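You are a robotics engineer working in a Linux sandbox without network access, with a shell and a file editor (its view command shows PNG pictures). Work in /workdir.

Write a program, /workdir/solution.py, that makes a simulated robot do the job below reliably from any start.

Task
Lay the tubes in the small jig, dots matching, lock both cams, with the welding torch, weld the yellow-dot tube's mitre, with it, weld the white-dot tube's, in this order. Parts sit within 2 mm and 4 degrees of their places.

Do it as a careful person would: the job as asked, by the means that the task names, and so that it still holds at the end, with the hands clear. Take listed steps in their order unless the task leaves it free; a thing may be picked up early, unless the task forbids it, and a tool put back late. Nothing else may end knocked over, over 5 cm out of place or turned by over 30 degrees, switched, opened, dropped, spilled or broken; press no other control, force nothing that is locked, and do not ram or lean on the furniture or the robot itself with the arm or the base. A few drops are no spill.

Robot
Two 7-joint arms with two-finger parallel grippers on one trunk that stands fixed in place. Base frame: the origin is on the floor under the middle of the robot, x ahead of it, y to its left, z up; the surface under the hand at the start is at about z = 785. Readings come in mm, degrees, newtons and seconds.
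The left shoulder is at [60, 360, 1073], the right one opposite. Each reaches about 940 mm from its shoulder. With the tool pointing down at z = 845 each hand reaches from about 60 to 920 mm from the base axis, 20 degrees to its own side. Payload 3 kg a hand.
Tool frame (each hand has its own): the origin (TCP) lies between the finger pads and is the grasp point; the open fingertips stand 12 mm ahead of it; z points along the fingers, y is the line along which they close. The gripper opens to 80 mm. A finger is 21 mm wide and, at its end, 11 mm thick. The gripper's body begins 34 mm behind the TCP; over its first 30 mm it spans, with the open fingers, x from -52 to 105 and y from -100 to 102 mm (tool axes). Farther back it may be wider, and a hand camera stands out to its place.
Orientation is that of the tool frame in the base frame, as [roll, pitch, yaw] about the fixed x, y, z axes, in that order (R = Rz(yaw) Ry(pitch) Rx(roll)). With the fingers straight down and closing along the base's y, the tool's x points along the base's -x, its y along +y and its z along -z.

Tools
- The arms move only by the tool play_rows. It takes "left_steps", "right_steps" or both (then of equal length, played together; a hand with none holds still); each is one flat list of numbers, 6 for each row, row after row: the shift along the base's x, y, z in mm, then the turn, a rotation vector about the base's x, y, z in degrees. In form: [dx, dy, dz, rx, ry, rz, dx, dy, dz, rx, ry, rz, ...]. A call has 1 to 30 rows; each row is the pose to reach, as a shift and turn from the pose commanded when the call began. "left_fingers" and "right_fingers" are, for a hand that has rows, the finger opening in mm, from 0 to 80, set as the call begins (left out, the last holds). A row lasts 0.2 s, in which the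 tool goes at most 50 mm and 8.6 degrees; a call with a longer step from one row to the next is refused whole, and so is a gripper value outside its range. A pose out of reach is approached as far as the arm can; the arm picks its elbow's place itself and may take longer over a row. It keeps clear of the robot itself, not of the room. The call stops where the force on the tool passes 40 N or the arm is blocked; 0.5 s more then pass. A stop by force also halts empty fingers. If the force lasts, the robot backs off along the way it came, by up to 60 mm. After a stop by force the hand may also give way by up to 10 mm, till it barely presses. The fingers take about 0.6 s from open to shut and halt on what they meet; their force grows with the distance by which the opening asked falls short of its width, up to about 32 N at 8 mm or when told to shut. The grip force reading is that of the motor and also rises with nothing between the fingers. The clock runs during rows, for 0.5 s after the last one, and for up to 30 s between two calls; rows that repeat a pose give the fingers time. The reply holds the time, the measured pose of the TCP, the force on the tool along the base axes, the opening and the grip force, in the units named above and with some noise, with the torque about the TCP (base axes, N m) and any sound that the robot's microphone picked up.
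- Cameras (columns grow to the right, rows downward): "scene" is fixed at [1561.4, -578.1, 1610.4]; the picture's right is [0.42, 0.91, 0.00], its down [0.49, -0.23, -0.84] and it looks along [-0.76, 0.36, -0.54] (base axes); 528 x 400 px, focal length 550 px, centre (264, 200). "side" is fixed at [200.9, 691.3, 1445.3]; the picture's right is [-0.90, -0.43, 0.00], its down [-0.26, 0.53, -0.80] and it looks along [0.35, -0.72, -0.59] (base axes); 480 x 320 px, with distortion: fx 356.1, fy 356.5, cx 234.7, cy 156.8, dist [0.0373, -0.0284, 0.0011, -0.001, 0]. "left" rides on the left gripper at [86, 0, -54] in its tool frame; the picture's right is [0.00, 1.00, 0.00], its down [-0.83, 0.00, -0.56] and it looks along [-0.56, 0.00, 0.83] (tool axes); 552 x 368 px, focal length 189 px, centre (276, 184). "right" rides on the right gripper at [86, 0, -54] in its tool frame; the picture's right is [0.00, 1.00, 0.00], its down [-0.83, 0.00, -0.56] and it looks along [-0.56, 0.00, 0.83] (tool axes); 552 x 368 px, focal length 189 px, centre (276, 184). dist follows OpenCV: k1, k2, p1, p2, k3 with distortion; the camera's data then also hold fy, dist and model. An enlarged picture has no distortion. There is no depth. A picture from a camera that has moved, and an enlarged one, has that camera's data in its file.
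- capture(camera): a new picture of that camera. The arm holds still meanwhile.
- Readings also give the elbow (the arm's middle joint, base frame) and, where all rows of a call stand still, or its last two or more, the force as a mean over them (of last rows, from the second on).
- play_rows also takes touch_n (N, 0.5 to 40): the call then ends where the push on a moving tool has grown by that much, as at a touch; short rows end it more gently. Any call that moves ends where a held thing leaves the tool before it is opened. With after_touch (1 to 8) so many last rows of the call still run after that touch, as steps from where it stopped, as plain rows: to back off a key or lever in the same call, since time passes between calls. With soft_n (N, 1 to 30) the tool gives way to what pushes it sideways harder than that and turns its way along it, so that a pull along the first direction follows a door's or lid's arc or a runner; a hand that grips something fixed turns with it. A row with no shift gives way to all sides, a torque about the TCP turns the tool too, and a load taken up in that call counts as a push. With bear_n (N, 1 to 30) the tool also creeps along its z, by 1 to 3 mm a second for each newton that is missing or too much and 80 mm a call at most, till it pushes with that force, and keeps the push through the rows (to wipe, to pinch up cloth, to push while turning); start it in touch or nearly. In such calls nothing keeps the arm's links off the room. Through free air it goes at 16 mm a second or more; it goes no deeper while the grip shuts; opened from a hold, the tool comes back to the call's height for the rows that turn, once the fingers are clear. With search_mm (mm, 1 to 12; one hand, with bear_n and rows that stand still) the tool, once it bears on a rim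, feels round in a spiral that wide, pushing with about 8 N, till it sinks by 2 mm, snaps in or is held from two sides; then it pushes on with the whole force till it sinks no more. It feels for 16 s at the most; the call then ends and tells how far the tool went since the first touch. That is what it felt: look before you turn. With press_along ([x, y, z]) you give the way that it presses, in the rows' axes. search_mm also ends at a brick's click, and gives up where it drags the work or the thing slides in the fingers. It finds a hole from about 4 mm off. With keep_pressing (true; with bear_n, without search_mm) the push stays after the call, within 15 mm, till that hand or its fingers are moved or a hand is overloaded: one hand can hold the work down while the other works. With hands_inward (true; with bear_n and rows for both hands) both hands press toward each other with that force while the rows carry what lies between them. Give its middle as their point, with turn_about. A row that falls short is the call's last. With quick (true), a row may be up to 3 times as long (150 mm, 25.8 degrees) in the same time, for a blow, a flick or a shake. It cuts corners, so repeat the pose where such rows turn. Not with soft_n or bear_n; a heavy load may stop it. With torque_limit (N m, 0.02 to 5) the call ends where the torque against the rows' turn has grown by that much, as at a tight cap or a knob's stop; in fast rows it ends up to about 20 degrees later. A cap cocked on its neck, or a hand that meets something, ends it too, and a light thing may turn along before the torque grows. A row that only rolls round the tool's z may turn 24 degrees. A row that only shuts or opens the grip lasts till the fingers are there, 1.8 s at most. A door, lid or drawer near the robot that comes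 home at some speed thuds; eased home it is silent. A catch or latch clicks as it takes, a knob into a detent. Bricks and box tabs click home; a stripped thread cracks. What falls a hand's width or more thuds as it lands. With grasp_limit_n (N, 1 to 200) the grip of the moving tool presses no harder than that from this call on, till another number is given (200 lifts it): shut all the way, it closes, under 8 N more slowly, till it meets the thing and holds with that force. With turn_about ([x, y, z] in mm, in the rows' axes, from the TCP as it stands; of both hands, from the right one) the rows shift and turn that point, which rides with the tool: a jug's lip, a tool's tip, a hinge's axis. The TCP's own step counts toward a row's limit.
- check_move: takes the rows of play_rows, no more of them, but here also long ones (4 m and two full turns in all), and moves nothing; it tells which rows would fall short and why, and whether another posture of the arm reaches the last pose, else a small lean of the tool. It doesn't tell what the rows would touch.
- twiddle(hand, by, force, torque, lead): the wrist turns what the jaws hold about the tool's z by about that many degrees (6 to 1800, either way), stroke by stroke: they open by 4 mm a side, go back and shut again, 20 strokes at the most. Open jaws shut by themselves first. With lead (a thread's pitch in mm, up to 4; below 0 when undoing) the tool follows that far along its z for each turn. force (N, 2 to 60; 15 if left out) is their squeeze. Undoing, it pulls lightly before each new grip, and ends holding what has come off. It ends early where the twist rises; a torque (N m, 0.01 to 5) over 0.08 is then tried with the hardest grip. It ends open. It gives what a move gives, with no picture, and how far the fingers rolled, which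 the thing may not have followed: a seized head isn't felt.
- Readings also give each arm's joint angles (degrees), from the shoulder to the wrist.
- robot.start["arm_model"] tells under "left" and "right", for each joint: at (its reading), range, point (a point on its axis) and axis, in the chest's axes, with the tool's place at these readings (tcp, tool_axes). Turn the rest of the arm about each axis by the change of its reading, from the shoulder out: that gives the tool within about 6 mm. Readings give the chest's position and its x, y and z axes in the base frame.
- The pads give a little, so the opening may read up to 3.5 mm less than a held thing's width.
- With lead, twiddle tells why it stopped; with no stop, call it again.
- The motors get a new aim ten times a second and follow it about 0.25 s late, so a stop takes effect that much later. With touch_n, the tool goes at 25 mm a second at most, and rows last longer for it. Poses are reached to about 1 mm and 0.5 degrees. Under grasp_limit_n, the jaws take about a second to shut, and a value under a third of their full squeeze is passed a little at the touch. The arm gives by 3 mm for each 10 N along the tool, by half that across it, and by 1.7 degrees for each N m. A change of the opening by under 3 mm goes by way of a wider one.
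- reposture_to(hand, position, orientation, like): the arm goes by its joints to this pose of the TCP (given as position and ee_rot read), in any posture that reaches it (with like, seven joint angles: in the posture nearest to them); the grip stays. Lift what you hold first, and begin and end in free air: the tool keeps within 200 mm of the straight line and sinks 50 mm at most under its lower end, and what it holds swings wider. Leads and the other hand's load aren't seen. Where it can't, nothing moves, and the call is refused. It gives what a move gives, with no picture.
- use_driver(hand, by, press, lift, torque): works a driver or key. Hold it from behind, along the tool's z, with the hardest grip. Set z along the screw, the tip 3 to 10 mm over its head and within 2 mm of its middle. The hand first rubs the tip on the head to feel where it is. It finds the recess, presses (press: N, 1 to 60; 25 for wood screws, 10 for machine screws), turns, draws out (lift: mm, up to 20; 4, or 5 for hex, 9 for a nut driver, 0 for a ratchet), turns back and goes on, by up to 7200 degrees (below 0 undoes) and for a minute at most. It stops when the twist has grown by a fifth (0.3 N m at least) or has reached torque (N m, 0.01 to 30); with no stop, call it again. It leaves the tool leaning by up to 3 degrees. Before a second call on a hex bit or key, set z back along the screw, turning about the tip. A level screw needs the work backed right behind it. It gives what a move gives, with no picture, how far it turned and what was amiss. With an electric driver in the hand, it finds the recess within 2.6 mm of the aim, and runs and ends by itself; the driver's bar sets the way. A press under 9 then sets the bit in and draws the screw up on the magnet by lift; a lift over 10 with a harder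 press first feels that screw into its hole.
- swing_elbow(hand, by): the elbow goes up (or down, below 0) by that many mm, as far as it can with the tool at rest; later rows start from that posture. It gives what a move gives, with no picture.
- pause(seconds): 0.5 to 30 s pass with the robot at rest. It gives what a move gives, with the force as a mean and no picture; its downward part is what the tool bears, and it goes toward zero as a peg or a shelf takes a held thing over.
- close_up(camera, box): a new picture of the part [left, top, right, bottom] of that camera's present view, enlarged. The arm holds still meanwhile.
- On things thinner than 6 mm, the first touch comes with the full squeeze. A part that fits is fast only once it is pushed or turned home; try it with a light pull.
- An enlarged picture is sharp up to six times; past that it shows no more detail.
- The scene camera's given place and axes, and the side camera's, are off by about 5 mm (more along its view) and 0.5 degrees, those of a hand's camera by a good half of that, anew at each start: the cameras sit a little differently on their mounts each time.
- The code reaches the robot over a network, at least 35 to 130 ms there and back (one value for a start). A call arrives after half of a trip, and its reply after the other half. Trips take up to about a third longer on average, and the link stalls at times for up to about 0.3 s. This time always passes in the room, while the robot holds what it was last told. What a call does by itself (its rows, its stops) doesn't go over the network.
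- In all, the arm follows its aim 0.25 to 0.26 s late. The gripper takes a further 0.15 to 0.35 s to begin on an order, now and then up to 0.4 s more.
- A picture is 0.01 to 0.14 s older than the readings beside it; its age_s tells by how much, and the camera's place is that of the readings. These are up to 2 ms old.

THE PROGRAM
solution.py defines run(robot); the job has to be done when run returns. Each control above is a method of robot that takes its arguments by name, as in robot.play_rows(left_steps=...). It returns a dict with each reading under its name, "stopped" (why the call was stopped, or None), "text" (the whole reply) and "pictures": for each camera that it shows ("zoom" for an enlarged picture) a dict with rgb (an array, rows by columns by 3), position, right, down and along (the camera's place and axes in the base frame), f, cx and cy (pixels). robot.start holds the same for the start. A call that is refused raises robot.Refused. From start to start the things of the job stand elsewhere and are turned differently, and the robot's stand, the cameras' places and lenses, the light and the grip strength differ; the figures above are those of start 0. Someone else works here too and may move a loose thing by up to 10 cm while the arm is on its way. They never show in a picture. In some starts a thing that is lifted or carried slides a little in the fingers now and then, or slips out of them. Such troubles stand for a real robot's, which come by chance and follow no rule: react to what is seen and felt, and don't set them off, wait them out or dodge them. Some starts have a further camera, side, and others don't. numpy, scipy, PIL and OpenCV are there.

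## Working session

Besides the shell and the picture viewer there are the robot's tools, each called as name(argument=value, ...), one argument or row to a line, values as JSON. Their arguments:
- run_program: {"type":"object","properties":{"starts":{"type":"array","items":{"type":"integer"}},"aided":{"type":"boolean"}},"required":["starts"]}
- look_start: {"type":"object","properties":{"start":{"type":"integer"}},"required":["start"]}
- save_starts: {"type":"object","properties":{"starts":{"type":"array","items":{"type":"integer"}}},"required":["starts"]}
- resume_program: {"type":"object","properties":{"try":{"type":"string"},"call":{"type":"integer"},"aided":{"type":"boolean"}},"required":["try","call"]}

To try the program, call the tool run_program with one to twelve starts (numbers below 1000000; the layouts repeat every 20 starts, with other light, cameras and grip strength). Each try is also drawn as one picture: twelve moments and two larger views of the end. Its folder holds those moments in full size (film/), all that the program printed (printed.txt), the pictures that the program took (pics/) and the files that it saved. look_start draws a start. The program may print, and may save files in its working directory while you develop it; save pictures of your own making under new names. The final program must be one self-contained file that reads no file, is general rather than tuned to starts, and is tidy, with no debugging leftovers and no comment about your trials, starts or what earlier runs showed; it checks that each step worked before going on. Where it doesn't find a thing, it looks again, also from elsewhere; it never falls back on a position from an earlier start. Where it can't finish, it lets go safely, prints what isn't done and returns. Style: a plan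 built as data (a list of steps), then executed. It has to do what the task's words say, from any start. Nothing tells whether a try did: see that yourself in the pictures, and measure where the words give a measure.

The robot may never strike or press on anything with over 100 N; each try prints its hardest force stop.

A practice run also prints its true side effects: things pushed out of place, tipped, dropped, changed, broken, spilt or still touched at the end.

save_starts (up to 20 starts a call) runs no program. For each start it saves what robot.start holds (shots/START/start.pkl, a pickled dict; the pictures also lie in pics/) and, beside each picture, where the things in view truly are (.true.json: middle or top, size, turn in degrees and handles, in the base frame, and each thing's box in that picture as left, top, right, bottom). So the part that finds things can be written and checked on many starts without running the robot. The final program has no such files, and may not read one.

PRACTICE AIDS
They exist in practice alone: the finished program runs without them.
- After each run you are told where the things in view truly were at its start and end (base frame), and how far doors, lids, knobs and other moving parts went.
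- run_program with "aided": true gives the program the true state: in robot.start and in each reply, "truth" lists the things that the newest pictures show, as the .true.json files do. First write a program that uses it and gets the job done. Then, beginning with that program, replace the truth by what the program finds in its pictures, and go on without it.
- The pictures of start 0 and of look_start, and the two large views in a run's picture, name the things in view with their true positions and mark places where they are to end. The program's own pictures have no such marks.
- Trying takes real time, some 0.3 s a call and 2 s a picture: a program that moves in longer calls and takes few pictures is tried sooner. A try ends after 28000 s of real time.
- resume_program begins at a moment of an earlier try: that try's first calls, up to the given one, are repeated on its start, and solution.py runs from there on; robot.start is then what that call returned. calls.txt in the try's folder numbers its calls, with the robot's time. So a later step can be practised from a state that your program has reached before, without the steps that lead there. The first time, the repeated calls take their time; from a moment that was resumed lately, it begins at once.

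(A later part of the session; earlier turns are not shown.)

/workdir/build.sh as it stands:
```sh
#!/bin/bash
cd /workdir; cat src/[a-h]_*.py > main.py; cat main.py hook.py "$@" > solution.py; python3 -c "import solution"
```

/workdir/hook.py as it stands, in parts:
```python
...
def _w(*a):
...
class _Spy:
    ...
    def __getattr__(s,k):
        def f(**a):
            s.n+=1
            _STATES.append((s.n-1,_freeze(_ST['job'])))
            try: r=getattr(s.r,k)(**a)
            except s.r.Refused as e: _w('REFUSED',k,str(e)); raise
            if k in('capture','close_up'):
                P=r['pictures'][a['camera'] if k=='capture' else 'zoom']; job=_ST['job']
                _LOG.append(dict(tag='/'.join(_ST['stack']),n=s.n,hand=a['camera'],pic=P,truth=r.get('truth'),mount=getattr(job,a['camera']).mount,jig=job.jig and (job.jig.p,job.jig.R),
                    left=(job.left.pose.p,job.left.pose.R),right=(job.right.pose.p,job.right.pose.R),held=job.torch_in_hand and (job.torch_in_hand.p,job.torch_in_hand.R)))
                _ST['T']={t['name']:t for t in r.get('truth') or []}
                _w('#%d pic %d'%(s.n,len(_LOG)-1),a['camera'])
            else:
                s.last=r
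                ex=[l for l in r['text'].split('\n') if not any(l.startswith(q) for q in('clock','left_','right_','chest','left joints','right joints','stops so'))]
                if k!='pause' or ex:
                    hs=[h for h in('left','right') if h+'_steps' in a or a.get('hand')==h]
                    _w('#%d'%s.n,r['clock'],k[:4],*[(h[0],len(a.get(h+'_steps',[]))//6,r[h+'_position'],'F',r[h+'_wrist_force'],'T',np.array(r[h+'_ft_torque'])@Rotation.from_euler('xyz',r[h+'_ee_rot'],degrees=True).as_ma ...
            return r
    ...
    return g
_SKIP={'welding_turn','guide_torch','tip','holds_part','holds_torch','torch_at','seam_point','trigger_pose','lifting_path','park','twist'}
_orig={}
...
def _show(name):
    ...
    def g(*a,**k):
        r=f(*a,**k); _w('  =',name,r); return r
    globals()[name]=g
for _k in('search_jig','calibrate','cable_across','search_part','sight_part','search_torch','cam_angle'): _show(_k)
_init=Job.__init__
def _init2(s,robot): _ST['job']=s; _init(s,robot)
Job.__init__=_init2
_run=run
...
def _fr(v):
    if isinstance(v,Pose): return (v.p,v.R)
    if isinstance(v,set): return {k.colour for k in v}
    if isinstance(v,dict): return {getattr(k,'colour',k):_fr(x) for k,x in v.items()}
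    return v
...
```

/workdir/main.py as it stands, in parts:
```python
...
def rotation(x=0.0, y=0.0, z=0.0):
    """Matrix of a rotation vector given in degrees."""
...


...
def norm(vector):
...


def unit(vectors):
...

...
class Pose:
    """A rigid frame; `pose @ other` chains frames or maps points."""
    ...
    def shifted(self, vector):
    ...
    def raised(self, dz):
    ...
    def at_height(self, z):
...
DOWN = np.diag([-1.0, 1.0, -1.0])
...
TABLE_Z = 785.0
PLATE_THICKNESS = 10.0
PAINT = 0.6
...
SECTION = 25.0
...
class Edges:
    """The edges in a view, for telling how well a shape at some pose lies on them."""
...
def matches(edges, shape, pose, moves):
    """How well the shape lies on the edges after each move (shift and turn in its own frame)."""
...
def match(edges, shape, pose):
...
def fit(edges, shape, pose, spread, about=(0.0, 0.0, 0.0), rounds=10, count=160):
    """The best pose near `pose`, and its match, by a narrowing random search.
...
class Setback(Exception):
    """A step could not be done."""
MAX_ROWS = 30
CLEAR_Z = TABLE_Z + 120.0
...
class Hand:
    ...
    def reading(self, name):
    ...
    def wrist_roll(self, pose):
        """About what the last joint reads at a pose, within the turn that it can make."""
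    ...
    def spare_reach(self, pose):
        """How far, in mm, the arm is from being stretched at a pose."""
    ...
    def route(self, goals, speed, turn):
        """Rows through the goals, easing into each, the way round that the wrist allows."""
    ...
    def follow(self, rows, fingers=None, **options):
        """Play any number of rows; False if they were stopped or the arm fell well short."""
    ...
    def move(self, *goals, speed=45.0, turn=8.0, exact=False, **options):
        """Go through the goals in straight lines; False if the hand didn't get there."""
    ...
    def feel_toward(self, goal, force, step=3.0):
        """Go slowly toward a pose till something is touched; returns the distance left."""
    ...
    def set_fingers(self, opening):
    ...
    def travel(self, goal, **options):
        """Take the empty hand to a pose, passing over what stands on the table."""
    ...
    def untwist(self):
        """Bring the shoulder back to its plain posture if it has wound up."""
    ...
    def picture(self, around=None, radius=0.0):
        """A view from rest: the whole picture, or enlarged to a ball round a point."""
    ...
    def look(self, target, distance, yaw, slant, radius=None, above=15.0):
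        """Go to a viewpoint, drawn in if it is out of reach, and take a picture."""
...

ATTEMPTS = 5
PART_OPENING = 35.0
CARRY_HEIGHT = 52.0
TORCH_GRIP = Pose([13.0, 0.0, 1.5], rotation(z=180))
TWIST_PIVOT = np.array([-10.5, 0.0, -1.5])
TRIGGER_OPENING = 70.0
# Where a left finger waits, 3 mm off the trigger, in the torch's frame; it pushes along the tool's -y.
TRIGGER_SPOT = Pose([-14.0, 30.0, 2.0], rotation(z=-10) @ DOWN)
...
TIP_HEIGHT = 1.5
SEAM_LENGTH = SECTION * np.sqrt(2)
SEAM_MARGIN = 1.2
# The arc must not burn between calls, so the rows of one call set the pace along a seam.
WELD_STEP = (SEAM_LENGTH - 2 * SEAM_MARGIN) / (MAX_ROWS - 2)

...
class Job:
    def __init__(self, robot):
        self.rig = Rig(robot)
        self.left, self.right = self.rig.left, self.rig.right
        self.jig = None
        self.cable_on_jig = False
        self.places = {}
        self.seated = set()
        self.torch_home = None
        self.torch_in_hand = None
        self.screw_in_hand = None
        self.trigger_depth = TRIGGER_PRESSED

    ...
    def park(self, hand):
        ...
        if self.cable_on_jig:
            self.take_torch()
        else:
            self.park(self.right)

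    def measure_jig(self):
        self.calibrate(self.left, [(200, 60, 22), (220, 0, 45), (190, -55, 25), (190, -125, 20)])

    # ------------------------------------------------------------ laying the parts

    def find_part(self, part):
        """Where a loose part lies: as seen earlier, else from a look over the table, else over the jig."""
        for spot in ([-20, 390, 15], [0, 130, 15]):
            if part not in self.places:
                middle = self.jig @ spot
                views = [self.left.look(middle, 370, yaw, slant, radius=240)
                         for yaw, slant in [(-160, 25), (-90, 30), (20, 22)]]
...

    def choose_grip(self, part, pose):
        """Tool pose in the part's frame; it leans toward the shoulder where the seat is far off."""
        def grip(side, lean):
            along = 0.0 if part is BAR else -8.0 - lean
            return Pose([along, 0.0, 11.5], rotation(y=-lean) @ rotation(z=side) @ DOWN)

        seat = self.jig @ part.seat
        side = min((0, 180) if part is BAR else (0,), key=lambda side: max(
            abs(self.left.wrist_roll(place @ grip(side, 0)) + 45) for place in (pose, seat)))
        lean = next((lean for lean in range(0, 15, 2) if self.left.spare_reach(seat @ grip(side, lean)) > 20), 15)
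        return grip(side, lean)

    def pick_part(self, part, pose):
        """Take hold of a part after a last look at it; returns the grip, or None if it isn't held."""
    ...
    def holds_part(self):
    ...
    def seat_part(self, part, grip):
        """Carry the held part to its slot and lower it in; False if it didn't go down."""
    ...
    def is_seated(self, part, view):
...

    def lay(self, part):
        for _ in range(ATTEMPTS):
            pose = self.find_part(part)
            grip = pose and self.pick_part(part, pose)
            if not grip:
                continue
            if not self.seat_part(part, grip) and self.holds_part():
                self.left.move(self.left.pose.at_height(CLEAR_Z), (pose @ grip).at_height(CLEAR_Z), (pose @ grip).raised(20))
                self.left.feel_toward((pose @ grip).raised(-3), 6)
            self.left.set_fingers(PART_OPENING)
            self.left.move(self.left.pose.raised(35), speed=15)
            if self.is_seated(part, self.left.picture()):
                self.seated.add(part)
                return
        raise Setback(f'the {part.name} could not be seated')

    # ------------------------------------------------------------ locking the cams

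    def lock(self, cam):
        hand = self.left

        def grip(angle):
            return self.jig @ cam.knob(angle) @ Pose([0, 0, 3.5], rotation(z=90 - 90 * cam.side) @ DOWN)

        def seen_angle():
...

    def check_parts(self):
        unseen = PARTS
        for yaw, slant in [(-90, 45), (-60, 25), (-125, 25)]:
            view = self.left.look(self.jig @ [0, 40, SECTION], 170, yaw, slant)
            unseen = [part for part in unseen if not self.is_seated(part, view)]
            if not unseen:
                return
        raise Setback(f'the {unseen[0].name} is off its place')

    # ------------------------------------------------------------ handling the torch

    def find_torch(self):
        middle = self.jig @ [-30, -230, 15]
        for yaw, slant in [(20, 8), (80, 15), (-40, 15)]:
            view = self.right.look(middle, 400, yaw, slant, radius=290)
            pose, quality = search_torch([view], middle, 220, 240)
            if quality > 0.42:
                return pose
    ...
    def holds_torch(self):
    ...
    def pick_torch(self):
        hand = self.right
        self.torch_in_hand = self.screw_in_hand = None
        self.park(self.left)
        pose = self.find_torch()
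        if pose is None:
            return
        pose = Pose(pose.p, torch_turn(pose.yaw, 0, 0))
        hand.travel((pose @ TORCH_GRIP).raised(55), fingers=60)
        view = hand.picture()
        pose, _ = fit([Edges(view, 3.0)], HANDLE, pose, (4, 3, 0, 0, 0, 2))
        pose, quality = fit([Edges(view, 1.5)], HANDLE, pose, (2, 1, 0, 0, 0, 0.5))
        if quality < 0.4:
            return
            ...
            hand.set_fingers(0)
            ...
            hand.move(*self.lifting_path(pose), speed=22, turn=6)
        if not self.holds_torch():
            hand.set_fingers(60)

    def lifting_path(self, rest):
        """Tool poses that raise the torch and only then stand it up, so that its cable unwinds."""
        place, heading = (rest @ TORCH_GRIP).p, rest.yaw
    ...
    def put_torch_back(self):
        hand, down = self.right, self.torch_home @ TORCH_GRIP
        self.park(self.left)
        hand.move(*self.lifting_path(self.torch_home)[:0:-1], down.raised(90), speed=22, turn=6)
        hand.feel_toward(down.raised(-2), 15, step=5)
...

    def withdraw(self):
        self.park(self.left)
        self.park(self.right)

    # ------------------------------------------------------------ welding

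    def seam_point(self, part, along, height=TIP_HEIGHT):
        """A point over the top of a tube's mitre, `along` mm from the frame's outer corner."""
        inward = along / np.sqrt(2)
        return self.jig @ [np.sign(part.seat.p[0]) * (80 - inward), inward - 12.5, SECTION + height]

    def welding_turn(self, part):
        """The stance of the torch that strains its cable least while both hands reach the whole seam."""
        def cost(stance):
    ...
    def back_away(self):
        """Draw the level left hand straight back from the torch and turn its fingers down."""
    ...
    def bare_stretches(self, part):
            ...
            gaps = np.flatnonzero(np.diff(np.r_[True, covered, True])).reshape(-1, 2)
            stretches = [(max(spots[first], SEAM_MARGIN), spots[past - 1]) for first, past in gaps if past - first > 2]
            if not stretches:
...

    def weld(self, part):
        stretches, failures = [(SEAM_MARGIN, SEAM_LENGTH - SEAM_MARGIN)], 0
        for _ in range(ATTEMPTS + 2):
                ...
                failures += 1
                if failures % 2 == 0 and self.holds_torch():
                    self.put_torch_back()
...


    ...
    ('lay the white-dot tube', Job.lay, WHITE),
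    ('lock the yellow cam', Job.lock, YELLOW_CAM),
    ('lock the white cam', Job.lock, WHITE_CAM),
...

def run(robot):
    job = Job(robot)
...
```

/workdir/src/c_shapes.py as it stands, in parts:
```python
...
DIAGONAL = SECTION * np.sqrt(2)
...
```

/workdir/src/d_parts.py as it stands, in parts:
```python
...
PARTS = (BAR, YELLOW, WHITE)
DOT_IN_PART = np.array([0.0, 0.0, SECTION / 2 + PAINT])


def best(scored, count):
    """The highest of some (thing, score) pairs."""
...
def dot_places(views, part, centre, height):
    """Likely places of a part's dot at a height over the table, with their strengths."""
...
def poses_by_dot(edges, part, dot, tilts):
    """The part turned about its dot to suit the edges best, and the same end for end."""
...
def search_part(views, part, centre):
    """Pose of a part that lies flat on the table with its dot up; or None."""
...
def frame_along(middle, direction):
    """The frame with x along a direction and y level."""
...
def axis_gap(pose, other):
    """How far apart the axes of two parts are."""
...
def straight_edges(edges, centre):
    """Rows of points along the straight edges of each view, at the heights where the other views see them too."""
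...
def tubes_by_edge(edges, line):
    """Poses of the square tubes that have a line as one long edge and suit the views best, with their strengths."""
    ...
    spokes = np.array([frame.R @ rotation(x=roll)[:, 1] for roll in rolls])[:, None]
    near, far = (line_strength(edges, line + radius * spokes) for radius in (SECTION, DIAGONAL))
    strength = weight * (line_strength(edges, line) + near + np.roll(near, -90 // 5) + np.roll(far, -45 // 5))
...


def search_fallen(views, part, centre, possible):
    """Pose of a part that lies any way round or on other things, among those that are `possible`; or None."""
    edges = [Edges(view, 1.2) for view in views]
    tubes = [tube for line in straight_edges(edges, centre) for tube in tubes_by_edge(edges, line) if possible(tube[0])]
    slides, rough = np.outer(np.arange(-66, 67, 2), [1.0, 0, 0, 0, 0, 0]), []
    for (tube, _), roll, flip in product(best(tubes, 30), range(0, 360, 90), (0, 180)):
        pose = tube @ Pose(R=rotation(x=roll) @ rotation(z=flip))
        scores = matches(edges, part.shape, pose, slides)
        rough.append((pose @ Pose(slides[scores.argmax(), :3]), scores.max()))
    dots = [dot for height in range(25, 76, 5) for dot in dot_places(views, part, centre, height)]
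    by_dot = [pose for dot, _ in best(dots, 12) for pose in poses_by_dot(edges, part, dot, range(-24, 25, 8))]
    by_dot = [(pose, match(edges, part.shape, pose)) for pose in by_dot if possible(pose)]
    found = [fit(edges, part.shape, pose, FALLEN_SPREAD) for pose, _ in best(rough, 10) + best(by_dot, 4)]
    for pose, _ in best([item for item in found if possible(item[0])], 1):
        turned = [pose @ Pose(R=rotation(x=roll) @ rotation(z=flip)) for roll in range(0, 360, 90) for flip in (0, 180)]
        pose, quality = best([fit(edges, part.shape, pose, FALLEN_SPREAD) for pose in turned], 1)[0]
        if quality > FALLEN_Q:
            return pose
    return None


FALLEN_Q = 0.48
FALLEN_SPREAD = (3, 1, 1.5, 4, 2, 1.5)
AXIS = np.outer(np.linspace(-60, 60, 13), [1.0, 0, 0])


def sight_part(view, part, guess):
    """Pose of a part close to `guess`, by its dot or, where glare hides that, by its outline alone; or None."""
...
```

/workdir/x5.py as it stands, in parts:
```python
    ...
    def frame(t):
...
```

```bash
cd /workdir && pkill -f t26.py; python3 - <<'EOF'
s=open('src/d_parts.py').read()
s=s.replace('''FALLEN_Q = 0.48
FALLEN_SPREAD = (3, 1, 1.5, 4, 2, 1.5)
AXIS = np.outer(np.linspace(-60, 60, 13), [1.0, 0, 0])


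''','')
s=s.replace("DOT_IN_PART = np.array([0.0, 0.0, SECTION / 2 + PAINT])\n","""DOT_IN_PART = np.array([0.0, 0.0, SECTION / 2 + PAINT])
AXIS = np.outer(np.linspace(-60, 60, 13), [1.0, 0.0, 0.0])
WAYS_ROUND = [Pose(R=rotation(x=roll) @ rotation(z=flip)) for roll in range(0, 360, 90) for flip in (0, 180)]
""")
a=s.index('def search_fallen'); b=s.index('def sight_part')
s=s[:a]+'''def search_fallen(views, part, centre, possible):
    """Pose of a part that lies any way round or on other things, among those that are `possible`; or None."""
    def refined(poses):
        found = [fit(edges, part.shape, pose, (3, 1, 1.5, 4, 2, 1.5)) for pose in poses]
        return best([(pose, quality) for pose, quality in found if possible(pose)], 1)

    edges = [Edges(view, 1.2) for view in views]
    tubes = [tube for line in straight_edges(edges, centre) for tube in tubes_by_edge(edges, line) if possible(tube[0])]
    slides, by_edge = np.outer(np.arange(-66, 67, 2), [1.0, 0, 0, 0, 0, 0]), []
    for (tube, _), way in product(best(tubes, 30), WAYS_ROUND):
        scores = matches(edges, part.shape, tube @ way, slides)
        by_edge.append((tube @ way @ Pose(slides[scores.argmax(), :3]), scores.max()))
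    dots = [dot for height in range(25, 76, 5) for dot in dot_places(views, part, centre, height)]
    by_dot = [(pose, match(edges, part.shape, pose)) for dot, _ in best(dots, 12)
              for pose in poses_by_dot(edges, part, dot, range(-24, 25, 8)) if possible(pose)]
    found = refined(pose for pose, _ in best(by_edge, 10) + best(by_dot, 4))
    found = refined(pose @ way for pose, _ in found for way in WAYS_ROUND)
    return next((pose for pose, quality in found if quality > 0.49), None)


'''+s[b:]
open('src/d_parts.py','w').write(s)

s=open('src/h_job.py').read()
s=s.replace("        self.seated = set()\n","        self.seated = set()\n        self.last_touched = []\n        self.handlings_left = HANDLINGS\n")
s=s.replace("ATTEMPTS = 5\n","ATTEMPTS = 5\nHANDLINGS = 30\n")
s=s.replace("CARRY_HEIGHT = 52.0\n","CARRY_HEIGHT = 52.0\nFINGERTIP = 12.0\n# The part of the table beside the jig where the parts lie, in the jig's frame.\nFREE_X, FREE_Y = (-175.0, 115.0), (215.0, 620.0)\n")
s=s.replace('''SEAM_LENGTH = SECTION * np.sqrt(2)
SEAM_MARGIN = 1.2
''','''SEAM_START, SEAM_END = 0.5, DIAGONAL - 2.0
''').replace("(SEAM_LENGTH - 2 * SEAM_MARGIN) / (MAX_ROWS - 2)","(SEAM_END - SEAM_START) / (MAX_ROWS - 2)")
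s=s.replace("[(SEAM_MARGIN, SEAM_LENGTH - SEAM_MARGIN)]","[(SEAM_START, SEAM_END)]")
s=s.replace("stretches = [(max(spots[first], SEAM_MARGIN), spots[past - 1]) for first, past in gaps if past - first > 2]","stretches = [(spots[first] - 0.5, spots[past - 1] - 0.7) for first, past in gaps if past - first > 2]")
s=s.replace("SEAM_LENGTH","DIAGONAL")
a=s.index("    # ------------------------------------------------------------ laying the parts"); b=s.index("    def choose_grip")
s=s[:a]+'''    # ------------------------------------------------------------ finding the parts

    def other_parts(self, part):
        known = {**self.places, **{other: self.jig @ other.seat for other in self.seated}}
        return [pose for other, pose in known.items() if other is not part]

    def survey(self, part, middle, turn):
        """Look at a place from three sides and note the loose parts there; returns the pose of one, or None."""
        def possible(pose):
            x, y, _ = self.jig.inverse @ pose.p
            clear = all(axis_gap(pose, other) > SECTION - 5 for other in self.other_parts(part))
            return clear and x < 150 and y > -120 and pose.p[2] > TABLE_Z + 9

        views = [self.left.look(middle, 370, yaw + turn, slant, radius=240)
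                 for yaw, slant in [(-160, 25), (-90, 30), (20, 22)]]
        found = {other: search_part(views, other, middle) for other in PARTS if other not in self.seated}
        self.places.update({other: pose for other, pose in found.items() if pose})
        pose = self.places.pop(part, None)
        if pose and (self.jig.inverse @ pose.p)[1] > FREE_Y[0] + 10:
            return pose
        return search_fallen(views, part, middle, possible)

    def find_part(self, part):
        """Where a loose part lies: as seen earlier, or near where it was let go, on the table or on the jig."""
        pose = self.places.pop(part, None)
        for turn, middle in product((0, 35, -20), [*self.last_touched, self.jig @ [-20, 390, 15], self.jig @ [0, 130, 15]]):
            pose = pose or self.survey(part, middle, turn)
        if pose is None:
            raise Setback(f'the {part.name} was not found')
        self.last_touched = []
        return pose

    # ------------------------------------------------------------ putting a fallen or hemmed-in part right

    def room(self, part, pose):
        """How far a part's axis is from the other parts and from the rim of the free table."""
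        x, y, _ = (self.jig.inverse @ pose @ AXIS).T
        rims = [x.min() - FREE_X[0], FREE_X[1] - x.max(), y.min() - FREE_Y[0], FREE_Y[1] - y.max()]
        return min(rims + [axis_gap(pose, other) for other in self.other_parts(part)])

    def let_go(self, opening):
        self.left.set_fingers(opening)
        self.left.move(self.left.pose.raised(35), speed=15)
        self.last_touched = [self.left.pose.at_height(TABLE_Z + SECTION).p]

    def set_down(self, part, grip):
        """Put the held part on a free place of the table; returns its pose there, or None if it slipped."""
        def cost(spot):
            tool = spot @ grip
            effort = norm(tool.p - hand.pose.p) + abs(hand.wrist_roll(tool) + 45)
            return 0.02 * effort - min(self.room(part, spot), 70) - min(hand.spare_reach(tool), 50)

        hand = self.left
        spot = min((self.jig @ Pose([x, y, SECTION / 2 - PLATE_THICKNESS], rotation(z=yaw))
                    for x, y, yaw in product(range(-90, 41, 20), range(260, 561, 20), range(0, 360, 90))), key=cost)
        down, height = spot @ grip, min(hand.pose.p[2] + 62, CLEAR_Z - 15)
        if hand.move(hand.pose.at_height(height), down.at_height(height), down.raised(25), speed=30):
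            hand.feel_toward(down.raised(-3), 6)
        landed = hand.gap > SECTION - 3 and abs(hand.pose.p[2] - down.p[2]) < 5
        self.let_go(hand.gap + 10 if hand.gap > SECTION else PART_OPENING)
        return spot if landed else None

    def bear_along(self, touch, shift):
        """Set the shut fingertips on a part and draw them along while they bear down on it."""
        hand = self.left
        hand.move(touch.raised(30))
        hand.set_fingers(0)
        hand.move(touch.raised(6), exact=True)
        if hand.feel_toward(touch.raised(-4), 3, step=1.5) > 1.5:
            hand.follow([hand.pose.shifted(share * shift) for share in np.linspace(-0.1, 1, 16).clip(0)], bear_n=6)
        hand.move(hand.pose.shifted(6 * unit(shift)).raised(40))

    def rearrange(self, part, pose):
        """Take a part to a free place and, if its dot isn't up, tip it over one edge; drag it if it can't be gripped."""
        hand, lying = self.left, frame_along(pose.p, pose.R[:, 0])
        _, dot_aside, dot_up = lying.R.T @ pose.R[:, 2]
        width = SECTION * (abs(dot_aside) + abs(dot_up))
        side = min((0, 180), key=lambda side: abs(hand.wrist_roll(Pose(pose.p, rotation(z=lying.yaw + side) @ DOWN)) + 45))
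        upright = rotation(z=lying.yaw + side) @ DOWN
        hand.untwist()
        for along in (0, 30, -30):
            hold = Pose(lying @ [along, 0, 0], upright).raised(FINGERTIP - 1)
            hand.travel(hold.raised(40), fingers=width + 11)
            if hand.feel_toward(hold, 8, step=5) < 5:
                hand.set_fingers(0)
                if SECTION - 3 < hand.gap < DIAGONAL + 2:
                    break
                hand.set_fingers(width + 11)
        else:
            shift = max((rotation(z=angle) @ [30, 0, 0] for angle in range(0, 360, 30)),
                        key=lambda shift: self.room(part, pose.shifted(shift)))
            hand.move(hand.pose.raised(40))
            self.bear_along(Pose(pose.p, upright).raised(width / 2 + FINGERTIP), shift)
            self.last_touched = [pose.p + shift]
            return
        spot = self.set_down(part, lying.inverse @ hand.pose)
        if spot and dot_up < 0.3 and width < SECTION + 6:
            way = -1 if dot_aside > 0 else 1
            edge = spot @ Pose([0, way * SECTION / 2, SECTION / 2], rotation(x=-16 * way))
            self.bear_along(edge @ Pose([0, way, FINGERTIP], rotation(z=side) @ DOWN), 21 * way * spot.R[:, 1])

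    # ------------------------------------------------------------ laying the parts

'''+s[b:]
a=s.index("    def lay(self, part):"); b=s.index("    # ------------------------------------------------------------ locking")
s=s[:a]+'''    def lay_from(self, part, pose):
        """Take a part that lies dot up to its slot; False if it isn't there afterwards."""
        grip = self.pick_part(part, pose)
        if grip is None:
            self.last_touched = [pose.p]
            return False
        if not self.seat_part(part, grip) and self.holds_part():
            self.set_down(part, grip)
            self.restore_parts()
            return False
        self.let_go(PART_OPENING)
        return self.is_seated(part, self.left.picture())

    def lay(self, part):
        tried = None
        while self.handlings_left > 0:
            self.handlings_left -= 1
            pose = self.find_part(part)
            if pose.R[2, 2] < 0.98 or (tried and norm(pose.p - tried.p) < 4):
                self.rearrange(part, pose)
                tried = None
            elif self.lay_from(part, pose):
                self.seated.add(part)
                self.last_touched = []
                return
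            else:
                tried = pose
        raise Setback(f'the {part.name} could not be seated')

    def stray_parts(self):
        """The laid parts that none of three looks shows in their places."""
        unseen = [part for part in PARTS if part in self.seated]
        for yaw, slant in [(-90, 45), (-60, 25), (-125, 25)]:
            if unseen:
                view = self.left.look(self.jig @ [0, 40, SECTION], 170, yaw, slant)
                unseen = [part for part in unseen if not self.is_seated(part, view)]
        return unseen

    def restore_parts(self):
        for part in self.stray_parts():
            self.seated.discard(part)
            self.last_touched = [self.jig @ part.seat.p]
            self.lay(part)

'''+s[b:]
a=s.index("    def check_parts(self):"); b=s.index("    # ------------------------------------------------------------ handling the torch")
s=s[:a]+'''    def check_parts(self):
        strays = self.stray_parts()
        if strays:
            raise Setback(f'the {strays[0].name} is off its place')

'''+s[b:]
s=s.replace("    ('lock the yellow cam'","    ('put back any part that was knocked', Job.restore_parts),\n    ('lock the yellow cam'")
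s=s.replace('''    def withdraw(self):
        self.park(self.left)
        self.park(self.right)
''','''    def withdraw(self):
        self.park(self.left)
        self.park(self.right)

    def free_left_hand(self):
        """After a setback: leave the torch, or lower and release what the left hand holds."""
        hand = self.left
        if hand.pose.R[2, 2] > -0.4:
            self.back_away()
        elif hand.gap > 10 and hand.reading('grip_force') > 10:
            hand.feel_toward(hand.pose.at_height(TABLE_Z + FINGERTIP), 6, step=5)
            self.let_go(hand.gap + 10)
''')
s=s.replace('''        hand, down = self.right, self.torch_home @ TORCH_GRIP
        self.park(self.left)
''','''        if not self.holds_torch():
            return
        hand, down = self.right, self.torch_home @ TORCH_GRIP
        self.park(self.left)
''').replace("if failures % 2 == 0 and self.holds_torch():","if failures % 2 == 0:")
a=s.index("def run(robot):")
s=s[:a].rstrip()+'''
WIND_DOWN = [
    ('free the left hand', Job.free_left_hand),
    *PLAN[-2:],
]


def perform(job, title, action, *arguments):
    """Run one step; False if it failed."""
    try:
        action(job, *arguments)
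    except (Setback, job.rig.robot.Refused) as reason:
        print(f'Could not {title}: {reason}.')
        return False
    return True


def run(robot):
    job = Job(robot)
    for number, step in enumerate(PLAN):
        if not perform(job, *step):
            for closing_step in WIND_DOWN:
                perform(job, *closing_step)
            print('Not done: ' + '; '.join(title for title, *_ in PLAN[number:max(number + 1, len(PLAN) - 2)]) + '.')
            return
    print('The job is done.')
'''
open('src/h_job.py','w').write(s)
s=open('hook.py').read()
s=s.replace("'park','twist'}","'park','twist','room','other_parts'}").replace("'search_part',","'search_part','search_fallen',")
s=s.replace("    if isinstance(v,Pose): return (v.p,v.R)","    if isinstance(v,Pose): return (v.p,v.R)")
s=s.replace("                _w('#%d pic %d'%(s.n,len(_LOG)-1),a['camera'])","                _w('#%d pic %d'%(s.n,len(_LOG)-1),a['camera'])\n                if _ST['stack'][-1:] and _ST['stack'][-1].startswith('survey'): _ST.setdefault('TT',{}).update(_ST['T'])")
s=s.replace("r=f(*a,**k); _w('  =',name,r); return r","""r=f(*a,**k); _w('  =',name,r)
        if name in('search_fallen','search_part'):
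            t=_ST.get('TT',{}).get({'red':'mitred bar'}.get(a[1].colour,a[1].name))
            if t and r: _w('   true',a[1].colour,'err',r.p-t['centre'],'tilt %.0f/%.0f'%(np.degrees(np.arccos(min(r.R[2,2],1))),t['tilt']),'q',match([Edges(v,1.2) for v in a[0]],a[1].shape,r))
            elif t and name=='search_fallen': _w('   true MISSED',t['centre'],t['tilt'])
        return r""")
open('hook.py','w').write(s)
EOF
cat > x6.py <<'EOF'

_seat=Job.seat_part
def _seat2(job,part,grip):
    h=job.left
    rng=_ST.setdefault('rng',np.random.default_rng(int(abs(job.rig.robot.start['left_position'][0]*1000+job.jig.p[0]*977))))
    if _ST.setdefault('drops',0)<3 and rng.uniform()<0.6:
        _ST['drops']+=1
        seat=job.jig@part.seat; over=(seat@grip).shifted(5*job.jig.R[:,1]).raised(CARRY_HEIGHT)
        rows=h.route([h.pose.at_height(over.p[2]),over],35,8)
        k=int(len(rows)*rng.uniform(0.35,1.0))
        h.follow(rows[:max(k-2,1)])
        if job.holds_part(): h.follow((rows+[over]*6)[max(k-2,1):k+3],fingers=45)
        _w('DROP',k,len(rows),h.pose)
        return False
    return _seat(job,part,grip)
Job.seat_part=_seat2
PLAN=PLAN[:7]+PLAN[-2:]
EOF
./build.sh x6.py; awk 'length>120' main.py
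```

```text
        for turn, middle in product((0, 35, -20), [*self.last_touched, self.jig @ [-20, 390, 15], self.jig @ [0, 130, 15]]):
        """Take a part to a free place and, if its dot isn't up, tip it over one edge; drag it if it can't be gripped."""
        side = min((0, 180), key=lambda side: abs(hand.wrist_roll(Pose(pose.p, rotation(z=lying.yaw + side) @ DOWN)) + 45))
```

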